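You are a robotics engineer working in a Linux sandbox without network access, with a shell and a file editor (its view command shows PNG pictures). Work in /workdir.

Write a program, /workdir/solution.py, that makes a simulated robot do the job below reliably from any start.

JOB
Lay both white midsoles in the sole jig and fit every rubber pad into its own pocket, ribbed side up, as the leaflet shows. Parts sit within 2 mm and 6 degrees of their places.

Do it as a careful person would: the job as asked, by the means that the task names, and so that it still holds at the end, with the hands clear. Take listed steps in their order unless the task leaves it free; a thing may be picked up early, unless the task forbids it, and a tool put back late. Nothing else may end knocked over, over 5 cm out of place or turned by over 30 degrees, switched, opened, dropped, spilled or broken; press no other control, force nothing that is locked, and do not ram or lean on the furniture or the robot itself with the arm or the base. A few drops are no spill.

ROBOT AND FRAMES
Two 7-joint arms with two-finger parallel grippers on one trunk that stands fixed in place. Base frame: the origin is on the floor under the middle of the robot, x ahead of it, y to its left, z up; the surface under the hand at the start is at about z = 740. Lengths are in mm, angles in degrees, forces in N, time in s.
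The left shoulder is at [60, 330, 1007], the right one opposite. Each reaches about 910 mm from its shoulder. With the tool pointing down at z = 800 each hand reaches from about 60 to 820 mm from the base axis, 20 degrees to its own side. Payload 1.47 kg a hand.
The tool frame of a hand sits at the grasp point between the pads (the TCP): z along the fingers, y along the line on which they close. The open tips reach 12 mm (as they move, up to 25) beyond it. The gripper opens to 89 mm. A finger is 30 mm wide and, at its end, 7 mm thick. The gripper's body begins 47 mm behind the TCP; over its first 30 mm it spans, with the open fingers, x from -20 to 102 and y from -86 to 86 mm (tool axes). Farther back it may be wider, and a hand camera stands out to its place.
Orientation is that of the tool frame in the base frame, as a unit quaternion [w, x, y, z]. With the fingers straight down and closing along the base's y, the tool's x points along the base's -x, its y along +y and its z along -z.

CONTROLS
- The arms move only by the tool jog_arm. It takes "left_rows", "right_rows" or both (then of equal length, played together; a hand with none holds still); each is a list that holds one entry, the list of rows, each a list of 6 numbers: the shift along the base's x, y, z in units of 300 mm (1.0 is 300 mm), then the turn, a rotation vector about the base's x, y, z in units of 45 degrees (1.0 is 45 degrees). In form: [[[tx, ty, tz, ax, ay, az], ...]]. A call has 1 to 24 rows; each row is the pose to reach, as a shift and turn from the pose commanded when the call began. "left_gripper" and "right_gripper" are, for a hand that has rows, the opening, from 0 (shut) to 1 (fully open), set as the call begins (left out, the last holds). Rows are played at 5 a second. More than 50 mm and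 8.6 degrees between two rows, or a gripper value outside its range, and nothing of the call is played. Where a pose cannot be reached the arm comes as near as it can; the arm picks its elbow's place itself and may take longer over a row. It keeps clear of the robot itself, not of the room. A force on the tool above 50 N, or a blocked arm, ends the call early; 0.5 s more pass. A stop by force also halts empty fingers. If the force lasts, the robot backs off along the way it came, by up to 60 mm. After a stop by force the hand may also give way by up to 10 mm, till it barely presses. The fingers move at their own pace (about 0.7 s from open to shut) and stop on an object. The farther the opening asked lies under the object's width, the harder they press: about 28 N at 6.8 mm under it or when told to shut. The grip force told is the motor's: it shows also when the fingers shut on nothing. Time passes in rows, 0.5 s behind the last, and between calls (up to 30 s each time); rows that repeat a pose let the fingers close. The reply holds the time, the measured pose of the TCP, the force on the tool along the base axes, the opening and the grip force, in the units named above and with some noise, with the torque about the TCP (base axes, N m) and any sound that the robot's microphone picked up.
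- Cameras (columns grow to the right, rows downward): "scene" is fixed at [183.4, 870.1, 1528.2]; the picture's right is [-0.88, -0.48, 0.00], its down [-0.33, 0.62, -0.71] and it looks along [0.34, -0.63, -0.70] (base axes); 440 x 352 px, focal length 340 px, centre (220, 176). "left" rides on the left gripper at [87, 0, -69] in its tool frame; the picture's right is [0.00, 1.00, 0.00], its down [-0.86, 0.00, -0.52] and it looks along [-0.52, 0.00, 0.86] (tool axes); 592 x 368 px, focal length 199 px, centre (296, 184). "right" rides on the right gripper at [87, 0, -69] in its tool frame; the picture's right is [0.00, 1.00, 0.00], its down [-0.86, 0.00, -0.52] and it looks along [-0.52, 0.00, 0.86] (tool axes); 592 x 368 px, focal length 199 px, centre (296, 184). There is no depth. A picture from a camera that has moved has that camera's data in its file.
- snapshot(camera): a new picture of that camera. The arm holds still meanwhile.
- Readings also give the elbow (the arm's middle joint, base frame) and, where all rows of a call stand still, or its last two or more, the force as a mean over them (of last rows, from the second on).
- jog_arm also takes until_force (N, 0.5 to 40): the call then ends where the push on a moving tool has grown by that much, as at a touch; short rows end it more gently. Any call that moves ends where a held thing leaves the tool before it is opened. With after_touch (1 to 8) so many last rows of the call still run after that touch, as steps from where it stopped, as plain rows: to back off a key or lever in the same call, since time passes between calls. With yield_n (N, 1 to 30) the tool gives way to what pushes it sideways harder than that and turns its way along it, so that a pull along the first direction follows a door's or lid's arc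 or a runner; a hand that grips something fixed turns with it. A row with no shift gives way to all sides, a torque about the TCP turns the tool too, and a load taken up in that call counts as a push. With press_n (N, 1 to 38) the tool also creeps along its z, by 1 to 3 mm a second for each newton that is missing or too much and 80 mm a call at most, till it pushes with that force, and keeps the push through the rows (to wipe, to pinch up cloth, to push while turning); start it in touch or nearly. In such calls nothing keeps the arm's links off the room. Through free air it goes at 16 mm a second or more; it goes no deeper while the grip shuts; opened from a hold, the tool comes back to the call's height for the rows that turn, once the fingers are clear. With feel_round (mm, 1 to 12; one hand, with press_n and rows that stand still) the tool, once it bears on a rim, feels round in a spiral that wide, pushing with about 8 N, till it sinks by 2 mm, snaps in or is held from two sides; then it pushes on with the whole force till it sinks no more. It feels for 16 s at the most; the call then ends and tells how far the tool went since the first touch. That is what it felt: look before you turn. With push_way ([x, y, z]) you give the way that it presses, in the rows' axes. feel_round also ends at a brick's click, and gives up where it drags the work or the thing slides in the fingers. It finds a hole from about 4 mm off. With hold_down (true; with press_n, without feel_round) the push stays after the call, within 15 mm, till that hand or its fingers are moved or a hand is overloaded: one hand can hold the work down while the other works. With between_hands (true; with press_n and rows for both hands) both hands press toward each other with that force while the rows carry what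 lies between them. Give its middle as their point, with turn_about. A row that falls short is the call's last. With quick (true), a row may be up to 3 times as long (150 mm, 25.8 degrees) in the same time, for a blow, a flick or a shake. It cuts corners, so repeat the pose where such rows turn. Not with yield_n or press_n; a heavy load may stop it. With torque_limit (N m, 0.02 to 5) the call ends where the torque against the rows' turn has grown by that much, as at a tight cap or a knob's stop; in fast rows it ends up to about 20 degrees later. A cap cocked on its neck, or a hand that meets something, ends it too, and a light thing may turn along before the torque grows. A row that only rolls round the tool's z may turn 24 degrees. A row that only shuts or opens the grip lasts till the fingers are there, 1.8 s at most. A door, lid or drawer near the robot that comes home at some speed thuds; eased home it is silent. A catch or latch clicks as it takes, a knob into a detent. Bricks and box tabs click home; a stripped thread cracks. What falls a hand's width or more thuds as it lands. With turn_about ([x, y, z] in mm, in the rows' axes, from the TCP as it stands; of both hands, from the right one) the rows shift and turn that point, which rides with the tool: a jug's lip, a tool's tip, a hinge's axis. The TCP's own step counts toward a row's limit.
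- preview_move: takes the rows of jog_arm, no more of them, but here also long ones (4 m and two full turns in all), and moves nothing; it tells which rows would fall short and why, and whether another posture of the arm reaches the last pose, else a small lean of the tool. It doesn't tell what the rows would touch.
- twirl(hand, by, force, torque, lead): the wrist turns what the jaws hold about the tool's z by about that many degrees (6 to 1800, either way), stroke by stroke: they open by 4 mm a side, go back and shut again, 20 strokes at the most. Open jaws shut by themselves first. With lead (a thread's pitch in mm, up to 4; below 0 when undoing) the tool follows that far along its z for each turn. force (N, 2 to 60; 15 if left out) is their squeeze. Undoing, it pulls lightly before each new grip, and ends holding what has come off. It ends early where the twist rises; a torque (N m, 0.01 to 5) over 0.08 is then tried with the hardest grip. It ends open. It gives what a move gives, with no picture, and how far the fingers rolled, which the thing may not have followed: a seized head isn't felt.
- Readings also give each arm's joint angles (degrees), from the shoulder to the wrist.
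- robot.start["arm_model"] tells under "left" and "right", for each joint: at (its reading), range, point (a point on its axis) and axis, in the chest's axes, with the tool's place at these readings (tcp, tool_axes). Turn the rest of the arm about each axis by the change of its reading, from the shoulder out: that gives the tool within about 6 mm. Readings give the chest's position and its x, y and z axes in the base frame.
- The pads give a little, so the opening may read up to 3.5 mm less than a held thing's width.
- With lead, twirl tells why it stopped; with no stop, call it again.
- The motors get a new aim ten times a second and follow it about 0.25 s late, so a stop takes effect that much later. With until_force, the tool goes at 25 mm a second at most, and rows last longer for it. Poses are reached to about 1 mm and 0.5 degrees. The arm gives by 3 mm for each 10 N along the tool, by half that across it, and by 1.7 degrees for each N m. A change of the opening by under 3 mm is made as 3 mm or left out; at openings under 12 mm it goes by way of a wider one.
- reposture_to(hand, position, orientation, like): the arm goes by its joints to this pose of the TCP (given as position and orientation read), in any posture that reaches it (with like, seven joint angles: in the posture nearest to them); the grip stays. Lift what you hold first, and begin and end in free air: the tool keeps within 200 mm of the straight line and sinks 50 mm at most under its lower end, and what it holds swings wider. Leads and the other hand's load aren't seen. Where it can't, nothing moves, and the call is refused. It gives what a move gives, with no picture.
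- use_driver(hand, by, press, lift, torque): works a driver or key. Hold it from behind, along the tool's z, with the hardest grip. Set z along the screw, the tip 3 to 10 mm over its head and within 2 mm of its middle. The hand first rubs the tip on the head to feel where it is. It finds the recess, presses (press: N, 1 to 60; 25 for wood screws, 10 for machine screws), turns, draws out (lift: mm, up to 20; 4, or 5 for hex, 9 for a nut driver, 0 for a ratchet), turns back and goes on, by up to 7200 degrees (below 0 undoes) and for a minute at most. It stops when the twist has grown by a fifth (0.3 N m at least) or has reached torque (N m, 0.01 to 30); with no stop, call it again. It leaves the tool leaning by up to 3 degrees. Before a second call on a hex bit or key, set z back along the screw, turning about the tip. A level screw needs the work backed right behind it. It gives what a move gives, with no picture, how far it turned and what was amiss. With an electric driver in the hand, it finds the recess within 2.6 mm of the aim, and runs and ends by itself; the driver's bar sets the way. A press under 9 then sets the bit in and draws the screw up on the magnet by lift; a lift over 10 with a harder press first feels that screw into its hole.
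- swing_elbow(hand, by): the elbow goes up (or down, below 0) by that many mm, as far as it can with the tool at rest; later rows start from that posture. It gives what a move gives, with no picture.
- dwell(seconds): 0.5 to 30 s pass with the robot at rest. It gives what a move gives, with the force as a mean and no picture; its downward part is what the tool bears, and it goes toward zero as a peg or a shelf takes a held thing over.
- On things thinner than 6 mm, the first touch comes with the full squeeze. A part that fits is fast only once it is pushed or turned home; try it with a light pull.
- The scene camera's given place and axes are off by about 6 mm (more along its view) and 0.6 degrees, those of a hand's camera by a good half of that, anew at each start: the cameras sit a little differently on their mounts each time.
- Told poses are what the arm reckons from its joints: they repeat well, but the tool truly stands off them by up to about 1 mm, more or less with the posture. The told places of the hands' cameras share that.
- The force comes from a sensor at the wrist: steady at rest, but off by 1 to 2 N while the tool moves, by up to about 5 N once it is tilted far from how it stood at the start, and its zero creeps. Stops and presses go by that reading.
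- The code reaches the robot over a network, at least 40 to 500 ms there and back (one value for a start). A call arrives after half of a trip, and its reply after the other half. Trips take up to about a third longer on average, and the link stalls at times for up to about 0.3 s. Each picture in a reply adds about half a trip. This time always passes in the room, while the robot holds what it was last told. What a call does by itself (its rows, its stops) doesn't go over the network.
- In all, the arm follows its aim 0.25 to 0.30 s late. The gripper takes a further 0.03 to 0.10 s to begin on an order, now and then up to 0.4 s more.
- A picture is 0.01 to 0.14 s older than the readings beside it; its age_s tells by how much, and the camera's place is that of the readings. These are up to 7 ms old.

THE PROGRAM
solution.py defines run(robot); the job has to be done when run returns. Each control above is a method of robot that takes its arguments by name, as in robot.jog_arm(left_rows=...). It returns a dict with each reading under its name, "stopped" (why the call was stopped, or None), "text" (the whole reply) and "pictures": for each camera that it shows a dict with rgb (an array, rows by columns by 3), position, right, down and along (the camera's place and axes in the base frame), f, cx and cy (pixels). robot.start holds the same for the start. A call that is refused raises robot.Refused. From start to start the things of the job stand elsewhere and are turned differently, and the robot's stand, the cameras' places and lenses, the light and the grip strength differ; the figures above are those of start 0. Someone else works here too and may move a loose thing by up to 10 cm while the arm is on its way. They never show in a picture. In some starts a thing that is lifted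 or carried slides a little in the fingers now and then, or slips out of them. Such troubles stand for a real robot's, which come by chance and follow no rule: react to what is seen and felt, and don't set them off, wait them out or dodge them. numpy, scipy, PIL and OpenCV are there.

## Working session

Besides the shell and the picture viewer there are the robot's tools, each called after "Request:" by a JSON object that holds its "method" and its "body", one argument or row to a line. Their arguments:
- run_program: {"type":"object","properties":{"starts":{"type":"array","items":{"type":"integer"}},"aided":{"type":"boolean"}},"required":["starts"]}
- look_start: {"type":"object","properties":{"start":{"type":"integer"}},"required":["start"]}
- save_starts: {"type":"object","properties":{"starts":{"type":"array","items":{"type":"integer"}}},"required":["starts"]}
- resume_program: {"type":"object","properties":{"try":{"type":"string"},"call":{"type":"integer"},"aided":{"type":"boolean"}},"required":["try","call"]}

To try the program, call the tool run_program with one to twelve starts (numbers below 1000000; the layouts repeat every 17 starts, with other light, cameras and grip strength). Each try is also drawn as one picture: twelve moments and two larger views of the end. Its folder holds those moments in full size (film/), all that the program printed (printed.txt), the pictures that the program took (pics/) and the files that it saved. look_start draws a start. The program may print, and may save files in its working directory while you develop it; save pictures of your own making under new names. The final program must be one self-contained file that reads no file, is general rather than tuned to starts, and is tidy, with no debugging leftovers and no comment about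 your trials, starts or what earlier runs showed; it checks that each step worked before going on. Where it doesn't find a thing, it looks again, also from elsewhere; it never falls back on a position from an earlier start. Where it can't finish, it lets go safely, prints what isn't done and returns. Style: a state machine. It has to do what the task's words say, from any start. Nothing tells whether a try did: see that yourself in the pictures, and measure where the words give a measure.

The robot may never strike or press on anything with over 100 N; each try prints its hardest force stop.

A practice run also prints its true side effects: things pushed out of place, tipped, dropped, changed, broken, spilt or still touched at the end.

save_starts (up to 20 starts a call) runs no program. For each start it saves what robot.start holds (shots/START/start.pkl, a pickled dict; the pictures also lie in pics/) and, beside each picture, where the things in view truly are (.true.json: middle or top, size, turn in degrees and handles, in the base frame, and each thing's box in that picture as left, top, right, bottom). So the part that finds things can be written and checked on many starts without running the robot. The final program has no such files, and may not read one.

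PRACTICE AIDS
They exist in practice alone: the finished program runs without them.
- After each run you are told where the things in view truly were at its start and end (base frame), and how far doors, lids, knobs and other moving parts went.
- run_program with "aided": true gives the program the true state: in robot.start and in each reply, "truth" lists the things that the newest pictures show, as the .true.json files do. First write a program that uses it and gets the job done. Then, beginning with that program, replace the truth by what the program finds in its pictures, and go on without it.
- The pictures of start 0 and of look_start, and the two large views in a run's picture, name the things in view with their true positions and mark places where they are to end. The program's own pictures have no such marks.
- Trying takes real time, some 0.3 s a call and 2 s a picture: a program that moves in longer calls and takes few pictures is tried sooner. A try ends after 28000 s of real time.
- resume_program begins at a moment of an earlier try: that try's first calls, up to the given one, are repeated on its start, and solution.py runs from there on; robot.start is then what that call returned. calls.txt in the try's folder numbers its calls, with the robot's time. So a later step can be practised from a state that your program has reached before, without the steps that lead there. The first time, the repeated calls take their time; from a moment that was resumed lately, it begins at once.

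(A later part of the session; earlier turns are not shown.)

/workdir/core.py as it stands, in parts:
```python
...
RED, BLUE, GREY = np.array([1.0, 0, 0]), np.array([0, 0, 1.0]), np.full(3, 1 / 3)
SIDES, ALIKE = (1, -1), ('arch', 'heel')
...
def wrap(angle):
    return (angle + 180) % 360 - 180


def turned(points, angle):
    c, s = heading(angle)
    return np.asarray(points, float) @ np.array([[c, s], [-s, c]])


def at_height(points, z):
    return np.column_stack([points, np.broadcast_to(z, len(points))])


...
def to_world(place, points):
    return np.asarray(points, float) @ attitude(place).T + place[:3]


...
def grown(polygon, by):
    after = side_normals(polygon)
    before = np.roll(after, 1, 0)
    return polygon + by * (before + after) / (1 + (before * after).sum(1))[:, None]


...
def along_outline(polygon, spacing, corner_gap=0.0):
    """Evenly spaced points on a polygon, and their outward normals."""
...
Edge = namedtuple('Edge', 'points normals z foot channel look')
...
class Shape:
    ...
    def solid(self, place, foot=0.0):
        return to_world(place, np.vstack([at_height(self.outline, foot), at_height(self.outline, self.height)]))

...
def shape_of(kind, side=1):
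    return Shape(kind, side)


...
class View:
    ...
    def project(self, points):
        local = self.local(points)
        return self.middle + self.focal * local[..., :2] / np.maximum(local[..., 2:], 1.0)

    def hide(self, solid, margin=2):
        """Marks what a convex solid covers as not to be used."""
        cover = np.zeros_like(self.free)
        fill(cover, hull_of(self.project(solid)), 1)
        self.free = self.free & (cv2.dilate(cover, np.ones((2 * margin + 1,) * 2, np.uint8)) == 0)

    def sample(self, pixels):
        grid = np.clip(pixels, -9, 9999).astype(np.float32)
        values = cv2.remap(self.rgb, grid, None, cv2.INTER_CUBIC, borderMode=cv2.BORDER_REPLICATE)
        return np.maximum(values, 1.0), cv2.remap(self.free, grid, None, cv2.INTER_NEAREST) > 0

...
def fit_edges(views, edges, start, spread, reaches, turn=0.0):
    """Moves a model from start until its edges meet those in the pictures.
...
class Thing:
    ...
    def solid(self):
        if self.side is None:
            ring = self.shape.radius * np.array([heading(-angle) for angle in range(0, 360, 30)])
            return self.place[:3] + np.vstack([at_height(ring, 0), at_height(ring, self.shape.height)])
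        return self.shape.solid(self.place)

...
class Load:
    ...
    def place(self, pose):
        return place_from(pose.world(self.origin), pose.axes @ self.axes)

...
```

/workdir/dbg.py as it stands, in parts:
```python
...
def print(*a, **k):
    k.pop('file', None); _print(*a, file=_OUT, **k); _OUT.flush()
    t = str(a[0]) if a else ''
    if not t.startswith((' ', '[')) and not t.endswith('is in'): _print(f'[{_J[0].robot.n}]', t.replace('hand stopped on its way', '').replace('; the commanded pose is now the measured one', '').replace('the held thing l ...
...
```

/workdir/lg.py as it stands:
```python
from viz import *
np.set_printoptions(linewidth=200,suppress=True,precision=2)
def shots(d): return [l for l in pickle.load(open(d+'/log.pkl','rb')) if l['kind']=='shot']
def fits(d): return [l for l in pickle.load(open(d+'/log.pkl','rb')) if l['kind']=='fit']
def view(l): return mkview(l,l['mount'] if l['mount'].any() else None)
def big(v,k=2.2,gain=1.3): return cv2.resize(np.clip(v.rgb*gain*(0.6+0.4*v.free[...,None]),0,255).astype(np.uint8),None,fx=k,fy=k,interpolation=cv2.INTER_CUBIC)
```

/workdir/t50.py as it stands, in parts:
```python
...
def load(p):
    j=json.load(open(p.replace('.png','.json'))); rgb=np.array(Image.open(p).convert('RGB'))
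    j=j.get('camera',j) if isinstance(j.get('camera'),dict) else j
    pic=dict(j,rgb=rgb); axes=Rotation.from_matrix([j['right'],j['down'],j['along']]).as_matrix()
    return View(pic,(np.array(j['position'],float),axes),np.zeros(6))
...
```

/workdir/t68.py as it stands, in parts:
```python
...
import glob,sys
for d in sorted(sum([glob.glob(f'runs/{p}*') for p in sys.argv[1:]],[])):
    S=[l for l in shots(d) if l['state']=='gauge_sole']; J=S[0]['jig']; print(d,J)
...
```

Request:
{"method": "run_program", "body": {
  "starts": [120,121,122,123,124,125,126,127,128],
  "aided": true
}}

```text
start 120: the program ran to its end; ended at 1052 s after 539 calls; force stops 0; side effects: none; picture: runs/043_start120/film.png
truly, at the start (base frame, mm): sole jig middle [590.0, 10.0, 753.0], turned -90.0 degrees; midsole middle [562.0, 200.0, 749.0], turned -79.0 degrees; heel pad middle [715.0, 206.0, 745.0], turned -13.0 degrees; arch plate middle [702.0, 308.0, 745.0], turned 170.0 degrees; inner ball pad middle [619.0, -333.0, 745.0], turned -120.0 degrees; outer ball pad middle [597.0, 344.0, 745.0], turned 62.0 degrees; flex pad middle [704.0, -361.0, 745.0], turned 23.0 degrees; toe pad middle [363.0, 187.0, 745.0], turned 69.0 degrees; midsole middle [611.0, -176.0, 749.0], turned -95.0 degrees; heel pad middle [765.0, -276.0, 745.0], turned 96.0 degrees; arch plate middle [550.0, -283.0, 745.0], turned -58.0 degrees; inner ball pad middle [442.0, 354.0, 745.0], turned -91.0 degrees; outer ball pad middle [755.0, -11.0, 745.0], turned 160.0 degrees; flex pad middle [768.0, 319.0, 745.0], turned -79.0 degrees; toe pad middle [889.0, -348.0, 745.0], turned 83.0 degrees
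truly, at the end (base frame, mm): sole jig middle [590.0, 10.0, 753.0], turned -90.0 degrees; midsole middle [591.0, 64.0, 761.0], turned -90.0 degrees; heel pad middle [515.0, 66.0, 770.0], turned -90.0 degrees; arch plate middle [572.0, 70.0, 770.0], turned -90.0 degrees; inner ball pad middle [629.0, 47.0, 770.0], turned -90.0 degrees; outer ball pad middle [620.0, 83.0, 770.0], turned -90.0 degrees; flex pad middle [652.0, 65.0, 770.0], turned -90.0 degrees; toe pad middle [675.0, 63.0, 770.0], turned -90.0 degrees; midsole middle [592.0, -45.0, 761.0], turned -90.0 degrees; heel pad middle [515.0, -46.0, 770.0], turned -90.0 degrees; arch plate middle [572.0, -51.0, 770.0], turned -90.0 degrees; inner ball pad middle [629.0, -26.0, 770.0], turned -90.0 degrees; outer ball pad middle [620.0, -64.0, 770.0], turned -90.0 degrees; flex pad middle [652.0, -45.0, 770.0], turned -90.0 degrees; toe pad middle [676.0, -45.0, 770.0], turned -90.0 degrees
[168] aim: the heel has slid in the fingers
[294] aim: the inner has slid in the fingers
[308] found inner True astray False at [542.0, -167.0, 746.0] tilt 0 in 3s; truth
[358] aim: the toe has slid in the fingers
[420] carry: the left  (stopped in row 8 (left hand): SLIP)
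[428] found flex True astray False at [721.0, 168.0, 746.0] tilt 0 in 3s; truth
[539] All parts are in their places.

start 121: the program ran to its end; ended at 783 s after 398 calls; force stops 0; side effects: none; picture: runs/043_start121/film.png
truly, at the start (base frame, mm): sole jig middle [590.0, 110.0, 753.0], turned -90.0 degrees; midsole middle [590.0, 302.0, 749.0], turned -93.0 degrees; heel pad middle [636.0, 399.0, 745.0], turned 22.0 degrees; arch plate middle [522.0, 514.0, 745.0], turned -96.0 degrees; inner ball pad middle [380.0, 127.0, 745.0], turned 28.0 degrees; outer ball pad middle [743.0, 338.0, 745.0], turned -128.0 degrees; flex pad middle [563.0, -281.0, 745.0], turned -7.0 degrees; toe pad middle [600.0, 543.0, 745.0], turned 37.0 degrees; midsole middle [478.0, -93.0, 749.0], turned -89.0 degrees; heel pad middle [409.0, -247.0, 745.0], turned -34.0 degrees; arch plate middle [635.0, -132.0, 745.0], turned -57.0 degrees; inner ball pad middle [750.0, 424.0, 745.0], turned 42.0 degrees; outer ball pad middle [757.0, -161.0, 745.0], turned 38.0 degrees; flex pad middle [327.0, 282.0, 745.0], turned 147.0 degrees; toe pad middle [893.0, -174.0, 745.0], turned -143.0 degrees
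truly, at the end (base frame, mm): sole jig middle [590.0, 110.0, 753.0], turned -90.0 degrees; midsole middle [593.0, 164.0, 761.0], turned -90.0 degrees; heel pad middle [517.0, 165.0, 770.0], turned -90.0 degrees; arch plate middle [574.0, 170.0, 770.0], turned -90.0 degrees; inner ball pad middle [631.0, 146.0, 770.0], turned -91.0 degrees; outer ball pad middle [622.0, 183.0, 770.0], turned -91.0 degrees; flex pad middle [654.0, 164.0, 770.0], turned -90.0 degrees; toe pad middle [678.0, 163.0, 770.0], turned -91.0 degrees; midsole middle [592.0, 55.0, 761.0], turned -90.0 degrees; heel pad middle [516.0, 53.0, 770.0], turned -90.0 degrees; arch plate middle [573.0, 49.0, 770.0], turned -90.0 degrees; inner ball pad middle [629.0, 73.0, 770.0], turned -90.0 degrees; outer ball pad middle [621.0, 36.0, 770.0], turned -90.0 degrees; flex pad middle [652.0, 55.0, 770.0], turned -90.0 degrees; toe pad middle [676.0, 56.0, 770.0], turned -89.0 degrees
[398] All parts are in their places.

start 122: the program ran to its end; ended at 793 s after 439 calls; force stops 0; side effects: none; picture: runs/043_start122/film.png
truly, at the start (base frame, mm): sole jig middle [590.0, 160.0, 753.0], turned -90.0 degrees; midsole middle [608.0, 340.0, 749.0], turned -94.0 degrees; heel pad middle [595.0, 474.0, 745.0], turned 156.0 degrees; arch plate middle [489.0, 475.0, 745.0], turned 17.0 degrees; inner ball pad middle [812.0, -92.0, 745.0], turned 128.0 degrees; outer ball pad middle [354.0, 389.0, 745.0], turned 25.0 degrees; flex pad middle [710.0, -132.0, 745.0], turned 2.0 degrees; toe pad middle [613.0, 601.0, 745.0], turned 69.0 degrees; midsole middle [497.0, -30.0, 749.0], turned -86.0 degrees; heel pad middle [713.0, -208.0, 745.0], turned -59.0 degrees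; arch plate middle [494.0, -136.0, 745.0], turned -95.0 degrees; inner ball pad middle [448.0, 589.0, 745.0], turned -67.0 degrees; outer ball pad middle [425.0, -147.0, 745.0], turned 134.0 degrees; flex pad middle [785.0, 516.0, 745.0], turned 152.0 degrees; toe pad middle [608.0, -170.0, 745.0], turned -93.0 degrees; leaflet middle [856.0, 182.0, 873.0], turned -86.0 degrees
truly, at the end (base frame, mm): sole jig middle [590.0, 160.0, 753.0], turned -90.0 degrees; midsole middle [591.0, 214.0, 761.0], turned -90.0 degrees; heel pad middle [515.0, 216.0, 770.0], turned -90.0 degrees; arch plate middle [572.0, 220.0, 770.0], turned -90.0 degrees; inner ball pad middle [628.0, 197.0, 770.0], turned -90.0 degrees; outer ball pad middle [620.0, 233.0, 770.0], turned -90.0 degrees; flex pad middle [652.0, 214.0, 770.0], turned -90.0 degrees; toe pad middle [675.0, 214.0, 770.0], turned -90.0 degrees; midsole middle [591.0, 105.0, 761.0], turned -90.0 degrees; heel pad middle [515.0, 104.0, 770.0], turned -90.0 degrees; arch plate middle [571.0, 100.0, 770.0], turned -90.0 degrees; inner ball pad middle [628.0, 123.0, 770.0], turned -90.0 degrees; outer ball pad middle [619.0, 86.0, 770.0], turned -90.0 degrees; flex pad middle [651.0, 105.0, 770.0], turned -90.0 degrees; toe pad middle [675.0, 106.0, 770.0], turned -90.0 degrees; leaflet middle [856.0, 182.0, 873.0], turned -86.0 degrees
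[439] All parts are in their places.

start 123: the program ran to its end; ended at 1308 s after 643 calls; force stops 1, the hardest at 50 N; side effects: none; picture: runs/043_start123/film.png
truly, at the start (base frame, mm): sole jig middle [590.0, -40.0, 753.0], turned -90.0 degrees; midsole middle [594.0, 197.0, 749.0], turned -99.0 degrees; heel pad middle [822.0, 382.0, 745.0], turned 14.0 degrees; arch plate middle [679.0, 314.0, 745.0], turned -136.0 degrees; inner ball pad middle [584.0, -337.0, 745.0], turned 23.0 degrees; outer ball pad middle [379.0, 161.0, 745.0], turned 44.0 degrees; flex pad middle [634.0, -396.0, 745.0], turned -2.0 degrees; toe pad middle [599.0, 372.0, 745.0], turned 131.0 degrees; midsole middle [590.0, -224.0, 749.0], turned -94.0 degrees; heel pad middle [770.0, -425.0, 745.0], turned 113.0 degrees; arch plate middle [424.0, -281.0, 745.0], turned -92.0 degrees; inner ball pad middle [793.0, 248.0, 745.0], turned -32.0 degrees; outer ball pad middle [343.0, -134.0, 745.0], turned -150.0 degrees; flex pad middle [406.0, 314.0, 745.0], turned -173.0 degrees; toe pad middle [466.0, -385.0, 745.0], turned 139.0 degrees
truly, at the end (base frame, mm): sole jig middle [590.0, -40.0, 753.0], turned -90.0 degrees; midsole middle [592.0, 14.0, 761.0], turned -90.0 degrees; heel pad middle [515.0, 16.0, 770.0], turned -90.0 degrees; arch plate middle [573.0, 20.0, 770.0], turned -90.0 degrees; inner ball pad middle [630.0, -3.0, 770.0], turned -90.0 degrees; outer ball pad middle [621.0, 34.0, 770.0], turned -91.0 degrees; flex pad middle [652.0, 15.0, 770.0], turned -90.0 degrees; toe pad middle [676.0, 14.0, 770.0], turned -91.0 degrees; midsole middle [591.0, -94.0, 761.0], turned -90.0 degrees; heel pad middle [515.0, -96.0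, 770.0], turned -90.0 degrees; arch plate middle [572.0, -100.0, 770.0], turned -89.0 degrees; inner ball pad middle [629.0, -76.0, 770.0], turned -90.0 degrees; outer ball pad middle [620.0, -113.0, 770.0], turned -89.0 degrees; flex pad middle [651.0, -95.0, 770.0], turned -89.0 degrees; toe pad middle [676.0, -94.0, 770.0], turned -90.0 degrees
[65] carry: the right  (stopped in row 3 (right hand): SLIP)
[74] found sole True astray False at [584.0, -227.0, 749.0] tilt 0 in 12s; truth
[108] carry: the left  (stopped in row 3 (left hand): SLIP)
[117] found sole True astray False at [581.0, 195.0, 749.0] tilt 0 in 12s; truth
[260] approach: the outer is no longer where it was
[263] locate: no outer where one was expected
[299] aim: the outer has slid in the fingers
[485] carry: the right  (stopped in row 16 (right hand): SLIP)
[496] found flex True astray True at [655.0, -87.0, 779.0] tilt 65 in 3s; truth
[514] found flex True astray True at [658.0, -219.0, 748.0] tilt 90 in 3s; truth
[524] found flex True astray True at [671.0, -225.0, 745.0] tilt 180 in 3s; truth
[542] found flex True astray True at [660.0, -221.0, 745.0] tilt 180 in 2s; truth
[563] found flex True astray True at [662.0, -239.0, 748.0] tilt 90 in 3s; truth
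[572] found flex True astray False at [654.0, -248.0, 745.0] tilt 0 in 3s; truth
[643] All parts are in their places.

start 124: the program ran to its end; ended at 948 s after 463 calls; force stops 0; side effects: none; picture: runs/043_start124/film.png
truly, at the start (base frame, mm): sole jig middle [590.0, -40.0, 753.0], turned -90.0 degrees; midsole middle [528.0, 178.0, 749.0], turned -92.0 degrees; heel pad middle [654.0, 263.0, 745.0], turned -177.0 degrees; arch plate middle [767.0, 377.0, 745.0], turned -23.0 degrees; inner ball pad middle [410.0, -355.0, 745.0], turned -144.0 degrees; outer ball pad middle [685.0, 384.0, 745.0], turned 69.0 degrees; flex pad middle [671.0, -429.0, 745.0], turned 7.0 degrees; toe pad middle [421.0, 334.0, 745.0], turned 19.0 degrees; midsole middle [549.0, -226.0, 749.0], turned -95.0 degrees; heel pad middle [873.0, -391.0, 745.0], turned -79.0 degrees; arch plate middle [513.0, -364.0, 745.0], turned -83.0 degrees; inner ball pad middle [676.0, 155.0, 745.0], turned 133.0 degrees; outer ball pad middle [819.0, -301.0, 745.0], turned 123.0 degrees; flex pad middle [413.0, 417.0, 745.0], turned -155.0 degrees; toe pad middle [605.0, -326.0, 745.0], turned -55.0 degrees
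truly, at the end (base frame, mm): sole jig middle [590.0, -40.0, 753.0], turned -90.0 degrees; midsole middle [592.0, 15.0, 761.0], turned -91.0 degrees; heel pad middle [516.0, 17.0, 770.0], turned -91.0 degrees; arch plate middle [573.0, 21.0, 770.0], turned -90.0 degrees; inner ball pad middle [629.0, -3.0, 770.0], turned -91.0 degrees; outer ball pad middle [622.0, 34.0, 770.0], turned -90.0 degrees; flex pad middle [653.0, 15.0, 770.0], turned -90.0 degrees; toe pad middle [676.0, 13.0, 770.0], turned -91.0 degrees; midsole middle [591.0, -95.0, 761.0], turned -90.0 degrees; heel pad middle [516.0, -96.0, 770.0], turned -91.0 degrees; arch plate middle [571.0, -100.0, 770.0], turned -90.0 degrees; inner ball pad middle [628.0, -76.0, 770.0], turned -90.0 degrees; outer ball pad middle [619.0, -114.0, 770.0], turned -90.0 degrees; flex pad middle [651.0, -94.0, 770.0], turned -90.0 degrees; toe pad middle [675.0, -93.0, 770.0], turned -89.0 degrees
[146] lay_down: the grip on the heel has changed
[157] found heel True astray False at [482.0, -215.0, 744.0] tilt 0 in 4s; truth
[463] All parts are in their places.

start 125: the program ran to its end; ended at 851 s after 454 calls; force stops 0; side effects: none; picture: runs/043_start125/film.png
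truly, at the start (base frame, mm): sole jig middle [627.0, 130.0, 753.0], turned -174.0 degrees; midsole middle [324.0, 331.0, 749.0], turned -9.0 degrees; heel pad middle [663.0, 436.0, 745.0], turned 84.0 degrees; arch plate middle [765.0, 412.0, 745.0], turned 151.0 degrees; inner ball pad middle [564.0, -261.0, 745.0], turned -18.0 degrees; outer ball pad middle [663.0, 321.0, 745.0], turned -79.0 degrees; flex pad middle [588.0, -188.0, 745.0], turned 29.0 degrees; toe pad middle [432.0, 109.0, 745.0], turned 64.0 degrees; midsole middle [602.0, -86.0, 749.0], turned -97.0 degrees; heel pad middle [796.0, -215.0, 745.0], turned 32.0 degrees; arch plate middle [441.0, -114.0, 745.0], turned -95.0 degrees; inner ball pad middle [506.0, 452.0, 745.0], turned 42.0 degrees; outer ball pad middle [317.0, -93.0, 745.0], turned -103.0 degrees; flex pad middle [850.0, 396.0, 745.0], turned 159.0 degrees; toe pad middle [678.0, -182.0, 745.0], turned -34.0 degrees
truly, at the end (base frame, mm): sole jig middle [627.0, 130.0, 753.0], turned -174.0 degrees; midsole middle [681.0, 134.0, 761.0], turned -175.0 degrees; heel pad middle [676.0, 210.0, 770.0], turned -174.0 degrees; arch plate middle [685.0, 154.0, 770.0], turned -174.0 degrees; inner ball pad middle [666.0, 95.0, 770.0], turned -175.0 degrees; outer ball pad middle [703.0, 107.0, 770.0], turned -177.0 degrees; flex pad middle [687.0, 73.0, 770.0], turned -175.0 degrees; toe pad middle [689.0, 50.0, 770.0], turned -175.0 degrees; midsole middle [572.0, 123.0, 761.0], turned -174.0 degrees; heel pad middle [563.0, 199.0, 770.0], turned -174.0 degrees; arch plate middle [565.0, 142.0, 770.0], turned -174.0 degrees; inner ball pad middle [594.0, 88.0, 770.0], turned -174.0 degrees; outer ball pad middle [556.0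, 93.0, 770.0], turned -174.0 degrees; flex pad middle [579.0, 63.0, 770.0], turned -175.0 degrees; toe pad middle [581.0, 40.0, 770.0], turned -174.0 degrees
[454] All parts are in their places.

start 126: the program ran to its end; ended at 836 s after 415 calls; force stops 0; side effects: none; picture: runs/043_start126/film.png
truly, at the start (base frame, mm): sole jig middle [590.0, 10.0, 753.0], turned -90.0 degrees; midsole middle [636.0, 193.0, 749.0], turned -94.0 degrees; heel pad middle [557.0, 308.0, 745.0], turned 23.0 degrees; arch plate middle [540.0, 433.0, 745.0], turned 6.0 degrees; inner ball pad middle [644.0, -366.0, 745.0], turned -82.0 degrees; outer ball pad middle [829.0, 296.0, 745.0], turned 141.0 degrees; flex pad middle [673.0, -285.0, 745.0], turned 21.0 degrees; toe pad middle [372.0, 66.0, 745.0], turned 58.0 degrees; midsole middle [620.0, -185.0, 749.0], turned -91.0 degrees; heel pad middle [481.0, -355.0, 745.0], turned -30.0 degrees; arch plate middle [574.0, -274.0, 745.0], turned -107.0 degrees; inner ball pad middle [729.0, 445.0, 745.0], turned 170.0 degrees; outer ball pad middle [809.0, -257.0, 745.0], turned -174.0 degrees; flex pad middle [393.0, 236.0, 745.0], turned 19.0 degrees; toe pad middle [306.0, -129.0, 745.0], turned 43.0 degrees
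truly, at the end (base frame, mm): sole jig middle [590.0, 10.0, 753.0], turned -90.0 degrees; midsole middle [592.0, 65.0, 761.0], turned -90.0 degrees; heel pad middle [516.0, 67.0, 770.0], turned -90.0 degrees; arch plate middle [572.0, 70.0, 770.0], turned -90.0 degrees; inner ball pad middle [629.0, 46.0, 770.0], turned -90.0 degrees; outer ball pad middle [620.0, 83.0, 770.0], turned -90.0 degrees; flex pad middle [653.0, 65.0, 770.0], turned -90.0 degrees; toe pad middle [676.0, 63.0, 770.0], turned -90.0 degrees; midsole middle [592.0, -45.0, 761.0], turned -90.0 degrees; heel pad middle [516.0, -47.0, 770.0], turned -90.0 degrees; arch plate middle [572.0, -51.0, 770.0], turned -89.0 degrees; inner ball pad middle [629.0, -27.0, 770.0], turned -90.0 degrees; outer ball pad middle [621.0, -64.0, 770.0], turned -90.0 degrees; flex pad middle [653.0, -45.0, 770.0], turned -90.0 degrees; toe pad middle [675.0, -44.0, 770.0], turned -90.0 degrees
[415] All parts are in their places.

start 127: the program ran to its end; ended at 809 s after 424 calls; force stops 0; side effects: none; picture: runs/043_start127/film.png
truly, at the start (base frame, mm): sole jig middle [640.0, 60.0, 753.0], turned -90.0 degrees; midsole middle [678.0, 253.0, 749.0], turned -92.0 degrees; heel pad middle [482.0, 327.0, 745.0], turned 141.0 degrees; arch plate middle [615.0, 458.0, 745.0], turned 57.0 degrees; inner ball pad middle [786.0, -211.0, 745.0], turned -133.0 degrees; outer ball pad middle [650.0, 384.0, 745.0], turned -93.0 degrees; flex pad middle [659.0, -199.0, 745.0], turned 22.0 degrees; toe pad middle [579.0, 346.0, 745.0], turned -40.0 degrees; midsole middle [481.0, -129.0, 749.0], turned 99.0 degrees; heel pad middle [404.0, -242.0, 745.0], turned -67.0 degrees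; arch plate middle [569.0, -252.0, 745.0], turned -100.0 degrees; inner ball pad middle [831.0, 408.0, 745.0], turned -22.0 degrees; outer ball pad middle [772.0, -147.0, 745.0], turned 38.0 degrees; flex pad middle [512.0, 466.0, 745.0], turned 3.0 degrees; toe pad middle [675.0, -305.0, 745.0], turned 14.0 degrees
truly, at the end (base frame, mm): sole jig middle [640.0, 60.0, 753.0], turned -90.0 degrees; midsole middle [641.0, 114.0, 761.0], turned -90.0 degrees; heel pad middle [566.0, 116.0, 770.0], turned -89.0 degrees; arch plate middle [622.0, 120.0, 770.0], turned -90.0 degrees; inner ball pad middle [679.0, 97.0, 770.0], turned -90.0 degrees; outer ball pad middle [670.0, 134.0, 770.0], turned -90.0 degrees; flex pad middle [702.0, 115.0, 770.0], turned -90.0 degrees; toe pad middle [726.0, 113.0, 770.0], turned -90.0 degrees; midsole middle [642.0, 5.0, 761.0], turned -90.0 degrees; heel pad middle [565.0, 4.0, 770.0], turned -90.0 degrees; arch plate middle [622.0, 0.0, 770.0], turned -90.0 degrees; inner ball pad middle [680.0, 23.0, 770.0], turned -90.0 degrees; outer ball pad middle [670.0, -13.0, 770.0], turned -90.0 degrees; flex pad middle [703.0, 5.0, 770.0], turned -90.0 degrees; toe pad middle [726.0, 6.0, 770.0], turned -90.0 degrees
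[424] All parts are in their places.

start 128: the program ran to its end; ended at 764 s after 396 calls; force stops 0; side effects: none; picture: runs/043_start128/film.png
truly, at the start (base frame, mm): sole jig middle [590.0, -40.0, 753.0], turned -90.0 degrees; midsole middle [500.0, 165.0, 749.0], turned -89.0 degrees; heel pad middle [382.0, -54.0, 745.0], turned 137.0 degrees; arch plate middle [751.0, 392.0, 745.0], turned 56.0 degrees; inner ball pad middle [620.0, -305.0, 745.0], turned 174.0 degrees; outer ball pad middle [449.0, 308.0, 745.0], turned 49.0 degrees; flex pad middle [537.0, -397.0, 745.0], turned 38.0 degrees; toe pad middle [522.0, 274.0, 745.0], turned 104.0 degrees; midsole middle [586.0, -222.0, 749.0], turned -89.0 degrees; heel pad middle [920.0, -377.0, 745.0], turned 115.0 degrees; arch plate middle [433.0, -241.0, 745.0], turned -78.0 degrees; inner ball pad middle [640.0, 267.0, 745.0], turned -155.0 degrees; outer ball pad middle [801.0, -308.0, 745.0], turned -163.0 degrees; flex pad middle [381.0, 58.0, 745.0], turned 136.0 degrees; toe pad middle [407.0, -171.0, 745.0], turned -64.0 degrees; leaflet middle [869.0, 28.0, 873.0], turned -88.0 degrees
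truly, at the end (base frame, mm): sole jig middle [590.0, -40.0, 753.0], turned -90.0 degrees; midsole middle [592.0, 14.0, 761.0], turned -90.0 degrees; heel pad middle [516.0, 16.0, 770.0], turned -90.0 degrees; arch plate middle [572.0, 20.0, 770.0], turned -90.0 degrees; inner ball pad middle [629.0, -4.0, 770.0], turned -90.0 degrees; outer ball pad middle [621.0, 33.0, 770.0], turned -91.0 degrees; flex pad middle [653.0, 15.0, 770.0], turned -90.0 degrees; toe pad middle [676.0, 13.0, 770.0], turned -90.0 degrees; midsole middle [592.0, -95.0, 761.0], turned -90.0 degrees; heel pad middle [516.0, -96.0, 770.0], turned -90.0 degrees; arch plate middle [573.0, -100.0, 770.0], turned -90.0 degrees; inner ball pad middle [630.0, -76.0, 770.0], turned -90.0 degrees; outer ball pad middle [621.0, -114.0, 770.0], turned -90.0 degrees; flex pad middle [653.0, -95.0, 770.0], turned -90.0 degrees; toe pad middle [677.0, -94.0, 770.0], turned -89.0 degrees; leaflet middle [869.0, 28.0, 873.0], turned -88.0 degrees
[396] All parts are in their places.
```

```bash
cd /workdir && p=$(ls runs | tail -1 | cut -c1-3); for d in runs/${p}_*; do echo $d; grep -E "CREEP|gauge_sole:|centre:" $d/full.txt | cut -c1-140; grep fit_jig_rim $d/full.txt | awk '{printf "%s ", $4}'; echo; done; python t56.py $p | cut -c1-160
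```

```text
runs/043_start120
[498 t=962] centre CREEP [(1, [0.61, 1.86, 0.3]), (-1, [0.2, 1.44, -0.08])]left[0.0, 0.0]
[504 t=974] centre CREEP [(1, [0.25, 0.34, 0.27]), (-1, [0.27, 1.37, -0.05])]left[0.0, 0.0]
[510 t=985] centre CREEP [(1, [-0.37, 0.13, 0.32]), (-1, [0.06, 1.69, 0.0])]left[0.0, 0.0]
[516 t=996] centre CREEP [(1, [-0.14, 0.56, 0.29]), (-1, [0.09, 1.24, -0.09])]left[0.0, 0.0]
[520 t=1005] choose CREEP [(1, [-0.14, 0.56, 0.29]), (-1, [0.09, 1.24, -0.09])]left[-0.0, 0.0]
[523 t=1012] centre CREEP [(1, [-1.3, 0.09, 0.41]), (-1, [-0.27, 1.41, -0.17])]left[0.0, 0.0]
[529 t=1024] choose CREEP [(1, [-0.92, 0.62, 0.35]), (-1, [-0.04, -0.07, -0.22])]left[0.0, 0.0]
1.0 1.0 1.0 1.0 0.99 1.0 
runs/043_start121
[373 t=728] centre CREEP [(1, [0.64, 1.34, 0.29]), (-1, [0.46, 1.67, -0.03])]right[12.0, 11.0]
[377 t=733] centre CREEP [(1, [0.53, 1.3, 0.31]), (-1, [-0.26, 1.19, -0.03])]right[12.0, 11.0]
[379 t=735] centre CREEP [(1, [0.55, 1.49, 0.32]), (-1, [0.08, 1.48, -0.02])]right[12.0, 11.0]
[381 t=737] centre CREEP [(1, [0.55, 1.44, 0.33]), (-1, [-0.09, 1.35, -0.04])]right[12.0, 11.0]
[381 t=737] choose CREEP [(1, [0.55, 1.44, 0.33]), (-1, [-0.09, 1.35, -0.04])]right[12.0, 11.0]
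[384 t=745] centre CREEP [(1, [-0.5, 2.04, 0.33]), (-1, [-0.53, 1.89, -0.1])]right[0.0, 0.0]
[390 t=758] choose CREEP [(1, [0.16, 1.96, 0.22]), (-1, [0.17, 0.27, -0.1])]right[0.0, 0.0]
1.0 1.0 1.0 1.0 1.0 1.0 
runs/043_start122
[403 t=722] centre CREEP [(1, [1.2, 1.12, 0.07]), (-1, [1.18, 1.98, -0.23])]left[0.0, 0.0]
[409 t=733] centre CREEP [(1, [0.8, 0.71, -0.04]), (-1, [0.99, 2.65, -0.19])]left[0.0, 0.0]
[415 t=744] choose CREEP [(1, [0.39, 0.11, -0.09]), (-1, [1.46, 2.34, -0.16])]left[0.0, 0.0]
[418 t=750] centre CREEP [(1, [-0.17, 0.22, -0.23]), (-1, [0.12, 1.84, -0.23])]left[0.0, 0.0]
[424 t=761] centre CREEP [(1, [-0.46, -0.04, -0.04]), (-1, [-0.3, 0.51, -0.19])]left[0.0, 0.0]
[430 t=772] choose CREEP [(1, [-0.37, 0.23, -0.25]), (-1, [-0.01, -0.05, -0.26])]left[0.0, 0.0]
0.9 0.89 0.9 0.9 0.94 0.93 
runs/043_start123
[595 t=1206] centre CREEP [(1, [0.1, 1.4, 0.02]), (-1, [-0.52, 1.1, -0.21])]right[0.0, 0.0]
[601 t=1217] centre CREEP [(1, [0.39, 0.77, 0.01]), (-1, [-0.64, 0.8, -0.16])]right[0.0, 0.0]
[607 t=1228] choose CREEP [(1, [0.32, 0.1, -0.08]), (-1, [-1.1, 0.77, -0.16])]right[0.0, 0.0]
[610 t=1236] centre CREEP [(1, [0.2, 0.72, -0.14]), (-1, [-1.08, 1.11, -0.25])]right[0.0, 0.0]
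[616 t=1247] centre CREEP [(1, [0.33, 1.18, -0.23]), (-1, [-0.62, 0.02, 0.07])]right[0.0, 0.0]
[622 t=1258] centre CREEP [(1, [0.22, 0.72, -0.24]), (-1, [-0.72, 0.19, 0.08])]right[0.0, 0.0]
[628 t=1270] centre CREEP [(1, [0.35, 1.2, -0.22]), (-1, [-0.69, 0.3, 0.08])]right[0.0, 0.0]
[632 t=1279] choose CREEP [(1, [0.35, 1.2, -0.22]), (-1, [-0.69, 0.3, 0.08])]right[0.0, 0.0]
1.0 1.0 1.0 1.0 1.0 1.0 1.0 
runs/043_start124
[408 t=824] centre CREEP [(1, [-0.18, 1.94, -0.44]), (-1, [-1.1, 2.59, -0.27])]right[0.0, 0.0]
[416 t=839] centre CREEP [(1, [0.28, 0.96, -0.34]), (-1, [-0.94, 2.79, -0.17])]right[0.0, 0.0]
[422 t=852] centre CREEP [(1, [0.67, 0.37, -0.19]), (-1, [-0.73, 3.01, -0.16])]right[0.0, 0.0]
[428 t=864] centre CREEP [(1, [0.48, 0.42, -0.42]), (-1, [-1.03, 3.29, -0.2])]right[0.0, 0.0]
[432 t=873] choose CREEP [(1, [0.48, 0.42, -0.42]), (-1, [-1.03, 3.29, -0.2])]right[0.0, 0.0]
[435 t=881] centre CREEP [(1, [-0.29, -0.29, -0.38]), (-1, [-0.94, 1.92, -0.36])]right[0.0, 0.0]
[441 t=893] centre CREEP [(1, [-0.24, 0.13, -0.46]), (-1, [-0.4, 0.79, -0.18])]right[0.0, 0.0]
[447 t=906] choose CREEP [(1, [-0.3, -0.47, -0.37]), (-1, [-0.13, -0.1, -0.08])]right[0.0, 0.0]
0.82 0.82 0.83 0.88 0.9 0.89 0.88 
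runs/043_start125
[410 t=762] centre CREEP [(1, [-0.21, -0.64, 0.37]), (-1, [0.0, 0.86, 0.13])]left[0.0, 0.0]
[416 t=773] centre CREEP [(1, [0.66, 0.16, -0.05]), (-1, [0.02, 1.33, 0.04])]left[0.0, 0.0]
[422 t=784] centre CREEP [(1, [0.67, 0.22, 0.06]), (-1, [-0.23, 1.48, 0.12])]left[0.0, 0.0]
[428 t=795] choose CREEP [(1, [0.33, 0.02, -0.11]), (-1, [-0.26, 1.48, 0.03])]left[0.0, 0.0]
[431 t=803] centre CREEP [(1, [-0.84, 0.25, -0.09]), (-1, [-0.84, 1.15, -0.01])]left[0.0, 0.0]
[437 t=814] centre CREEP [(1, [-0.72, 0.53, -0.2]), (-1, [0.31, 0.84, 0.09])]left[0.0, 0.0]
[445 t=827] choose CREEP [(1, [-0.45, -0.39, -0.05]), (-1, [0.19, 0.14, 0.08])]left[0.0, 0.0]
1.0 0.99 1.0 1.0 0.99 1.0 0.99 
runs/043_start126
[390 t=775] centre CREEP [(1, [0.38, 1.41, -0.17]), (-1, [0.19, 2.38, -0.71])]left[0.0, 0.0]
[396 t=787] choose CREEP [(1, [0.15, 0.17, -0.13]), (-1, [-0.1, 2.09, -0.73])]left[0.0, 0.0]
[399 t=795] centre CREEP [(1, [-0.63, 0.66, -0.13]), (-1, [-0.65, 1.72, -0.42])]left[0.0, 0.0]
[405 t=807] choose CREEP [(1, [-0.43, 0.49, -0.19]), (-1, [-0.06, 0.22, 0.01])]left[0.0, 0.0]
0.99 0.99 0.98 0.98 
runs/043_start127
[405 t=762] centre CREEP [(1, [1.06, 1.04, 0.51]), (-1, [0.75, 0.24, 0.26])]left[0.0, 0.0]
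[411 t=774] choose CREEP [(1, [0.13, -0.06, 0.13]), (-1, [0.79, 0.54, 0.31])]left[0.0, 0.0]
[414 t=782] choose CREEP [(1, [-0.68, -0.85, 0.16]), (-1, [-0.29, 0.16, 0.21])]left[0.0, 0.0]
0.93 0.93 0.96 
runs/043_start128
[363 t=690] centre CREEP [(1, [0.26, 1.99, -0.09]), (-1, [-0.16, 2.66, 0.09])]right[0.0, 0.0]
[371 t=705] centre CREEP [(1, [0.44, 0.42, -0.42]), (-1, [-0.01, 1.71, 0.07])]right[0.0, 0.0]
[377 t=716] choose CREEP [(1, [0.14, 0.48, -0.08]), (-1, [0.11, 1.94, 0.11])]right[0.0, 0.0]
[380 t=724] centre CREEP [(1, [-0.96, 0.53, -0.1]), (-1, [-0.39, 1.72, -0.07])]right[0.0, 0.0]
[386 t=736] choose CREEP [(1, [-0.46, 0.47, -0.11]), (-1, [0.02, 0.5, -0.13])]right[0.0, 0.0]
1.0 1.0 1.0 1.0 1.0 
043_start120 12 [[0.2, -0.6, 0.0], [-0.8, 0.4, -0.0]]
043_start121 12 [[0.2, 1.4, 0.0], [-0.8, 0.4, -0.0]]
043_start122 12 [[0.2, -0.6, 0.0], [-0.8, -0.6, -0.0]]
043_start123 12 [[0.2, 0.4, 0.0], [0.2, -0.6, -0.0]]
043_start124 12 [[-0.8, 0.4, -1.0], [-0.8, -0.6, -0.0]]
043_start125 12 [[0.1, 0.0, -1.0], [-1.2, -0.4, -0.0]]
043_start126 12 [[-0.8, 0.4, 0.0], [-0.8, 0.4, -0.0]]
043_start127 12 [[0.2, -0.6, 0.0], [-0.8, 0.4, -0.0]]
043_start128 12 [[0.2, 0.4, 0.0], [-0.8, 0.4, -0.0]]
sole mean [-0.35  0.04 -0.11] min [-1.19 -0.62 -1.  ] max [ 0.24  1.38 -0.  ]
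arch mean [  0.09  -0.5    0.   770.     0.  ] min [ -0.28  -1.04  -1.   770.     0.  ] max [  0.74  -0.04   1.   770.     0.  ]
heel mean [  0.22  -0.36   0.17 770.     0.  ] min [ -0.26  -1.27  -0.   770.     0.  ] max [  1.07   0.73   1.   770.     0.  ]
outer mean [  0.14  -0.37  -0.28 770.     0.  ] min [ -0.8   -1.07  -2.   770.     0.  ] max [  1.2    0.59   1.   770.     0.  ]
inner mean [  0.24  -0.41  -0.06 770.     0.  ] min [ -0.76  -0.85  -1.   770.     0.  ] max [  1.24   0.15  -0.   770.     0.  ]
toe mean [  0.64   0.8   -0.28 770.     0.  ] min [ -0.74  -0.36  -1.   770.     0.  ] max [  1.91   1.64   0.   770.     0.  ]
flex mean [ -0.03   0.2    0.06 770.     0.  ] min [ -0.81  -0.45  -1.   770.     0.  ] max [  1.25   0.85   1.   770.     0.  ]
{'name': 'sole jig', 'centre': [590.0, -40.0, 753.0], 'size': [230.0, 250.0, 26.0], 'yaw': -90.0, 'tilt': 0, 'foot_top_z': [740.0, 766.0]}
```

```bash
cd /workdir && grep -n -B14 -A8 "STOP " runs/043_start123/full.txt | cut -c1-220 | head -70; grep -n "STOPTEXT" runs/043_start123/full.txt | cut -c1-220
```

```text
15-[48 t=98] take_stock 
16-[48 t=98] choose table 739.70 jig [590.8, -40.6, 739.7, 269.6] leaflet [760.0, -12.5, 739.7, -99.0] [('sole', 1.0, [593.0, 198.0]), ('sole', 1.0, [590.0, -223.0]), ('arch', 3.7, [683.0, 313.0]), ('arch', 2.9, [427.0, 
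17-[48 t=98] locate 
18-      swing_elbow [58.6, 37.7, -30.4, 85.5, 20.5, 62.4, 128.9] 111.1
19-[52 t=116] gauge_bed 
20-      reposture_to [-18.3, -4.0, -0.2, 124.3, 0.1, 59.7, 61.5] 125.3
21-     fit fit_beds q 0.99 n 376 mis 0.04 d [-1.1, 1.0, -0.0, 0.6, -0.0, -0.0]
22-[57 t=130] approach sole -1 at [590.2, -224.3, 739.7, 265.3, 0.0, 0.0] right line 0 w 54.1 flip 0 pitch 0 depth 12.0 -> -1 [592.0, -94.9, 751.7, 269.6, 0.0, 0.0]
23-     fit approach q 0.97 n 546 mis 0.04 d [-0.9, 1.1, -0.0, 0.5, 0.0, -0.0]
24-[59 t=133] grip 
25-     touch [571.6, -227.8, 759.2] f [-0.2, -0.5, 0.6] w 66.4 
26-     truth midsole off [0.7, -0.8, 0.3] tilt 0 z [740.0, 758.0]
27-     fit fit_held q 0.83 n 473 mis 0.13 d [0.1, 0.3, -0.0, -0.1, -0.0, -0.0]
28-[64 t=141] carry 
29:     STOP jog_arm stopped in row 3 (right hand): the held thing left the tool; the commanded pose is now the measured one
30-carry: the right hand stopped on its way (stopped in row 3 (right hand): the held thing left the tool; the commanded pose is now the measured one)
31-[65 t=143] recover 
32-[67 t=145] choose 
33-[67 t=145] search 
34-found sole True astray False at [584.0, -227.0, 749.0] tilt 0 in 12s; truth ([0.0, -1.0, 0.0], 0)
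35-[74 t=159] locate 
36-[76 t=169] gauge_bed 
37-     fit fit_beds q 0.99 n 378 mis 0.05 d [-0.0, 0.2, -0.0, -0.0, -0.0, -0.0]
--
52-     truth midsole off [8.6, 132.8, 12.3] tilt 0 z [752.0, 770.0]
53-     fit refit_sole q 0.99 n 544 mis 0.04 d [0.3, 0.5, -0.0, 0.3, 0.0, -0.0]
54-sole -1 is in
55-[94 t=197] choose 
56-[94 t=197] locate 
57-[96 t=200] gauge_bed 
58-     fit fit_beds q 1.0 n 196 mis 0.02 d [1.3, -1.3, 0.0, -0.5, -0.0, 0.0]
59-[100 t=212] approach sole 1 at [593.5, 197.9, 739.7, 261.6, 0.0, 0.0] left line 0 w 54.1 flip 0 pitch 0 depth 12.0 -> 1 [591.1, 14.8, 751.7, 270.2, 0.0, 0.0]
60-     fit approach q 0.98 n 539 mis 0.03 d [1.4, -1.2, 0.0, -0.6, 0.0, 0.0]
61-[102 t=216] grip 
62-     touch [578.6, 205.2, 760.0] f [0.0, 0.3, 0.4] w 65.6 
63-     truth midsole off [0.1, 0.3, 0.3] tilt 0 z [740.0, 758.0]
64-     fit fit_held q 0.7 n 472 mis 0.33 d [0.5, -0.4, -0.0, 0.1, -0.0, -0.0]
65-[107 t=223] carry 
66:     STOP jog_arm stopped in row 3 (left hand): the held thing left the tool; the commanded pose is now the measured one
67-carry: the left hand stopped on its way (stopped in row 3 (left hand): the held thing left the tool; the commanded pose is now the measured one)
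68-[108 t=225] recover 
69-[110 t=227] choose 
70-[110 t=227] search 
71-found sole True astray False at [581.0, 195.0, 749.0] tilt 0 in 12s; truth ([-1.0, 0.0, 0.0], 0)
72-[117 t=241] locate 
73-      swing_elbow [-21.5, 21.7, 39.5, 107.8, -16.5, 56.2, -78.7] 251.9
74-[121 t=254] gauge_bed 
--
381-     touch [406.0, 313.6, 765.2] f [-0.3, -0.1, 0.1] w 28.4 
382-[466 t=887] carry 
383-[468 t=890] lay_down 
384-     touch [400.6, 277.8, 783.0] f [0.1, 0.3, -0.4] w 15.9 NONE
385-     touch [400.8, 277.9, 767.2] f [-0.3, 0.3, 0.5] w 15.9 
386-[472 t=901] choose 
387-[472 t=901] locate 
388-[474 t=903] approach flex -1 at [400.0, 277.7, 739.7, -179.0, 0.0, 0.0] right line -104 w 16.3 flip 180 pitch 0 depth 3.3 -> -1 [652.6, -93.3, 764.7, 270.1, 0.0, 0.0]
389-     fit approach q 1.0 n 208 mis 0.01 d [-1.2, 1.1, -0.0, 0.7, 0.0, 0.0]
390-[478 t=916] grip 
391-     touch [398.3, 279.0, 764.4] f [-0.4, 0.2, 0.7] w 28.9 
392-     truth flex pad off [0.2, 0.1, 0.3] tilt 1 z [740.0, 751.0]
393-     fit fit_held q 0.95 n 81 mis 0.11 d [0.1, 0.2, -0.0, 0.1, 0.0, -0.0]
394-[483 t=923] carry 
395:     STOP jog_arm stopped in row 16 (right hand): the held thing left the tool; the commanded pose is now the measured one
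396-carry: the right hand stopped on its way (stopped in row 16 (right hand): the held thing left the tool; the commanded pose is now the measured one)
397-[485 t=928] recover 
398-[487 t=930] choose 
399-[487 t=930] search 
400-      swing_elbow [9.7, 35.8, 16.0, 84.5, -10.6, 61.1, -48.3] 933.2
401-found flex True astray True at [655.0, -87.0, 779.0] tilt 65 in 3s; truth ([2.0, 1.0, -3.0], 90)
402-[496 t=947] rescue flex 1 at [659.2, -88.3, 776.6, -129.2, 60.0, 26.0] right line 207 w 72.3 flip 0 pitch 0 depth 22.0 -> None [660.0, -221.3, 751.4, -140.9, 60.0, 26.0]
8:     STOPTEXT 34 stopped in row 14 (right hand): the force on the tool changed by as much as was asked; the commanded pose now lies on the row's line, as far along as the tool got
12:     STOPTEXT 47 stopped in row 14 (left hand): the force on the tool changed by as much as was asked; the commanded pose now lies on the row's line, as far along as the tool got
162:     STOPTEXT 212 None
327:     STOPTEXT 405 stopped in row 7 (left hand): the force on the tool passed its limit at 50 N (the readings are from after the stop); the commanded pose is now the measured one
```

```bash
cd /workdir && cat > t69.py <<'E'
from lg import *
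import glob,sys
jig=shape_of('jig'); R={}
def rimfit(view,near,inset,z,sz):
    around = to_world(near, at_height(along_outline(grown(jig.outline, 20), 10)[0], 0))
    table = np.median(view.sample(view.project(around)[None])[0][0], 0)
    rim=Edge(*along_outline(grown(jig.outline, -inset), 3, 5), z, 0, 2 * table.mean() * (RED - 0.95 * BLUE) / table, 'rise')
    return fit_edges([view], [rim], near, (3, 3, sz, 2, 0, 0), (4, 2, 1.5))
for d in sorted(sum([glob.glob(f'runs/{p}*') for p in sys.argv[1:]],[])):
    L=pickle.load(open(d+'/log.pkl','rb')); S=[l for l in L if l['kind']=='shot']
    for f in L:
        if f['kind']=='fit' and f['who']=='refit_sole' and f['state']=='gauge_sole':
            l=S[f['shot']]; v=view(l); p=f['fit'][0]; J=l['jig']
            side=1 if turned(p[:2]-J[:2],-J[3])[0]<0 else -1
            for s in SIDES: v.hide(shape_of('sole',s).solid(l['soles'][s]),1)
            tj=[t for t in l['truth'] if t['name']=='sole jig'][0]; ts=min((t for t in l['truth'] if t['name']=='midsole'),key=lambda t:np.linalg.norm(np.array(t['centre'][:2])-p[:2]))
            true=turned(np.subtract(ts['centre'][:2],tj['centre'][:2]),-tj['yaw'])
            for key in ((0.8,12,0),(0,12,0),(0,11.2,0),(0,11.2,1.5),(0.8,12,1.5)):
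                g=rimfit(v,J,*key); m=turned(p[:2]-g.place[:2],-g.place[3])
                R.setdefault((key,side),[]).append(np.r_[(m-true)*(side,1),g.misfit,g.quality,g.place[2]-J[2],wrap(p[3]-g.place[3])*side])
for k in sorted(R): v=np.array(R[k]); print(k,len(v),'mean',v.mean(0),'sd',v.std(0))
E
python t69.py 043 042 041
```

```text
((0, 11.2, 0), -1) 29 mean [ 0.15  0.23  0.05  0.97 -0.   -0.04] sd [0.33 0.42 0.04 0.05 0.   0.3 ]
((0, 11.2, 0), 1) 35 mean [-0.21  0.14  0.06  0.97 -0.    0.01] sd [0.27 0.33 0.05 0.05 0.   0.26]
((0, 11.2, 1.5), -1) 29 mean [ 0.11  0.22  0.05  0.98 -0.5  -0.04] sd [0.33 0.41 0.05 0.04 0.27 0.3 ]
((0, 11.2, 1.5), 1) 35 mean [-0.26  0.15  0.06  0.96 -0.55  0.01] sd [0.27 0.29 0.06 0.06 0.27 0.25]
((0, 12, 0), -1) 29 mean [ 0.21  0.22  0.05  0.98 -0.   -0.04] sd [0.33 0.43 0.04 0.04 0.   0.3 ]
((0, 12, 0), 1) 35 mean [-0.15  0.11  0.06  0.97 -0.    0.01] sd [0.28 0.36 0.05 0.05 0.   0.26]
((0.8, 12, 0), -1) 29 mean [ 0.63  0.22  0.05  0.98  0.   -0.04] sd [0.31 0.41 0.05 0.04 0.   0.3 ]
((0.8, 12, 0), 1) 35 mean [ 0.26  0.15  0.06  0.97 -0.    0.01] sd [0.27 0.29 0.06 0.06 0.   0.25]
((0.8, 12, 1.5), -1) 29 mean [ 0.64  0.22  0.05  0.98  0.01 -0.04] sd [0.32 0.4  0.05 0.04 0.28 0.3 ]
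((0.8, 12, 1.5), 1) 35 mean [ 0.25  0.15  0.06  0.97 -0.04  0.01] sd [0.27 0.28 0.06 0.06 0.29 0.25]
```

```bash
cd /workdir && sed -n 312,336p runs/043_start123/full.txt | cut -c1-250; sed -n '403,408p' runs/043_start123/calls.txt | cut -c1-600; sed -n '/def approach/,/def shut/p' src/g_job.py
```

```text
[388 t=744] choose 
[388 t=744] locate 
[391 t=751] approach toe 1 at [601.1, 372.6, 739.7, 131.3, 0.0, 0.0] left line 104 w 23.5 flip 180 pitch 0 depth 4.5 -> 1 [675.0, 14.3, 764.7, 270.2, 0.0, 0.0]
     fit approach q 1.0 n 167 mis 0.01 d [-0.3, -0.5, -0.0, -0.0, 0.0, -0.0]
[393 t=754] grip 
     touch [595.4, 371.9, 764.3] f [-0.5, -0.1, 0.3] w 35.9 
     truth toe pad off [-1.8, -0.1, 0.3] tilt 0 z [740.0, 750.0]
     fit fit_held q 0.96 n 75 mis 0.05 d [0.1, -0.1, -0.0, 0.0, -0.0, 0.0]
[398 t=762] carry 
[401 t=771] aim 
     truth toe pad off [-0.0, -0.5, 0.8] tilt 0 z [786.0, 796.0]
     fit fit_held q 0.95 n 75 mis 0.07 d [0.0, 0.0, -0.0, 0.0, -0.0, 0.0]
     fit refit_sole q 0.97 n 156 mis 0.07 d [2.2, -0.4, -0.0, -0.4, 0.0, -0.0]
[402 t=771] insert want [681.32, 9.55, 795.15] tilt 0 w 22.7
     touch [681.9, 9.2, 799.2] f [-0.5, 0.2, 0.1] w 22.7 
     STOPTEXT 405 stopped in row 7 (left hand): the force on the tool passed its limit at 50 N (the readings are from after the stop); the commanded pose is now the measured one
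     touch [680.4, 10.2, 794.9] f [-0.1, 0.0, -0.2] w 22.7 
[405 t=776] check 
     truth toe pad off [75.2, -358.1, 25.3] tilt 0 z [765.0, 775.0]
     fit refit_sole q 0.98 n 185 mis 0.05 d [-0.2, 0.3, -0.0, 0.0, 0.0, -0.0]
     fit shows_seated q 1.0 n 167 mis 0.03 d [-0.3, -0.6, -0.0, -0.4, -0.0, 0.0]
toe +1 is in
[409 t=780] choose 
[409 t=780] locate 
[411 t=784] approach toe -1 at [466.1, -384.5, 739.7, 138.8, 0.0, -0.0] right line -104 w 23.5 flip 180 pitch 0 depth 4.5 -> -1 [675.3, -93.1, 764.7, 269.9, 0.0, 0.0]
403 772.4 s jog_arm
404 774.3 s jog_arm
405 776.3 s jog_arm
406 777.7 s jog_arm
407 778.8 s jog_arm
408 779.8 s jog_arm
    def approach(self):
        """Brings the open fingers over the part and makes sure that it is still there."""
        thing, hold = self.thing, self.plan.hold
        thing.failed_lines.append(hold.grip.line)
        self.use(hold.arm)
        self.travel(self.room.lifted(hold.pose(thing.place).moved(z=20), hold.opening), hold.opening)
        view = self.arm.look()
        self.room.hide_fitted(view, PADS)
        fit = fit_edges([view], thing.shape.edges, thing.place, (2, 2, 0, 2, 0, 0), (3.5, 2, 1.2))
        shift, turn = apart(fit.place, thing.place)
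        if fit.quality < 0.55 or shift > 4 or turn > 6:
            raise Setback(f'the {thing.kind} is no longer where it was')
        thing.place = fit.place
        return self.grip

    def grip(self):
        """Feels for the table beside the part, shuts the fingers at the right height and sees how the part sits."""
        thing, hold, arm = self.thing, self.plan.hold, self.arm
        pose = hold.pose(thing.place)
        down = pose.at_z(thing.place[2] + pose.overhang(arm.opening))
        self.move(self.room.lifted(pose, arm.opening), down.moved(z=thing.shape.height + 4))
        arm.touch(down.moved(z=-3), 2)
        ground = arm.pose.xyz[2] - arm.pose.overhang(arm.opening)
        if ground > thing.place[2] + thing.shape.height - 3.5:
            raise Setback(f'the fingers have no room beside the {thing.kind}')
        foot = ground if abs(ground - thing.place[2]) < 2.5 else thing.place[2]
        place = flat_place(thing.place, foot, thing.place[3])
        pose = hold.pose(place)
        self.move(pose.at_z(max(pose.xyz[2], ground + pose.overhang(hold.grip.width) + 0.5)))
        self.shut()
        across = heading(arm.pose.yaw + 90)
        place[:2] += across * (across @ (arm.pose.xyz - pose.xyz)[:2])
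        if self.plan.side is not None:
            place[3] += arm.pose.yaw - pose.yaw
            _, fit = self.fit_held(place)
            if fit.quality < 0.5:
                self.let_go()
                raise Setback(f'the {thing.kind} does not show between the fingers')
            place = fit.place
        self.load = Load(thing.shape, place, arm.pose)
        return self.carry

    def shut(self):
```

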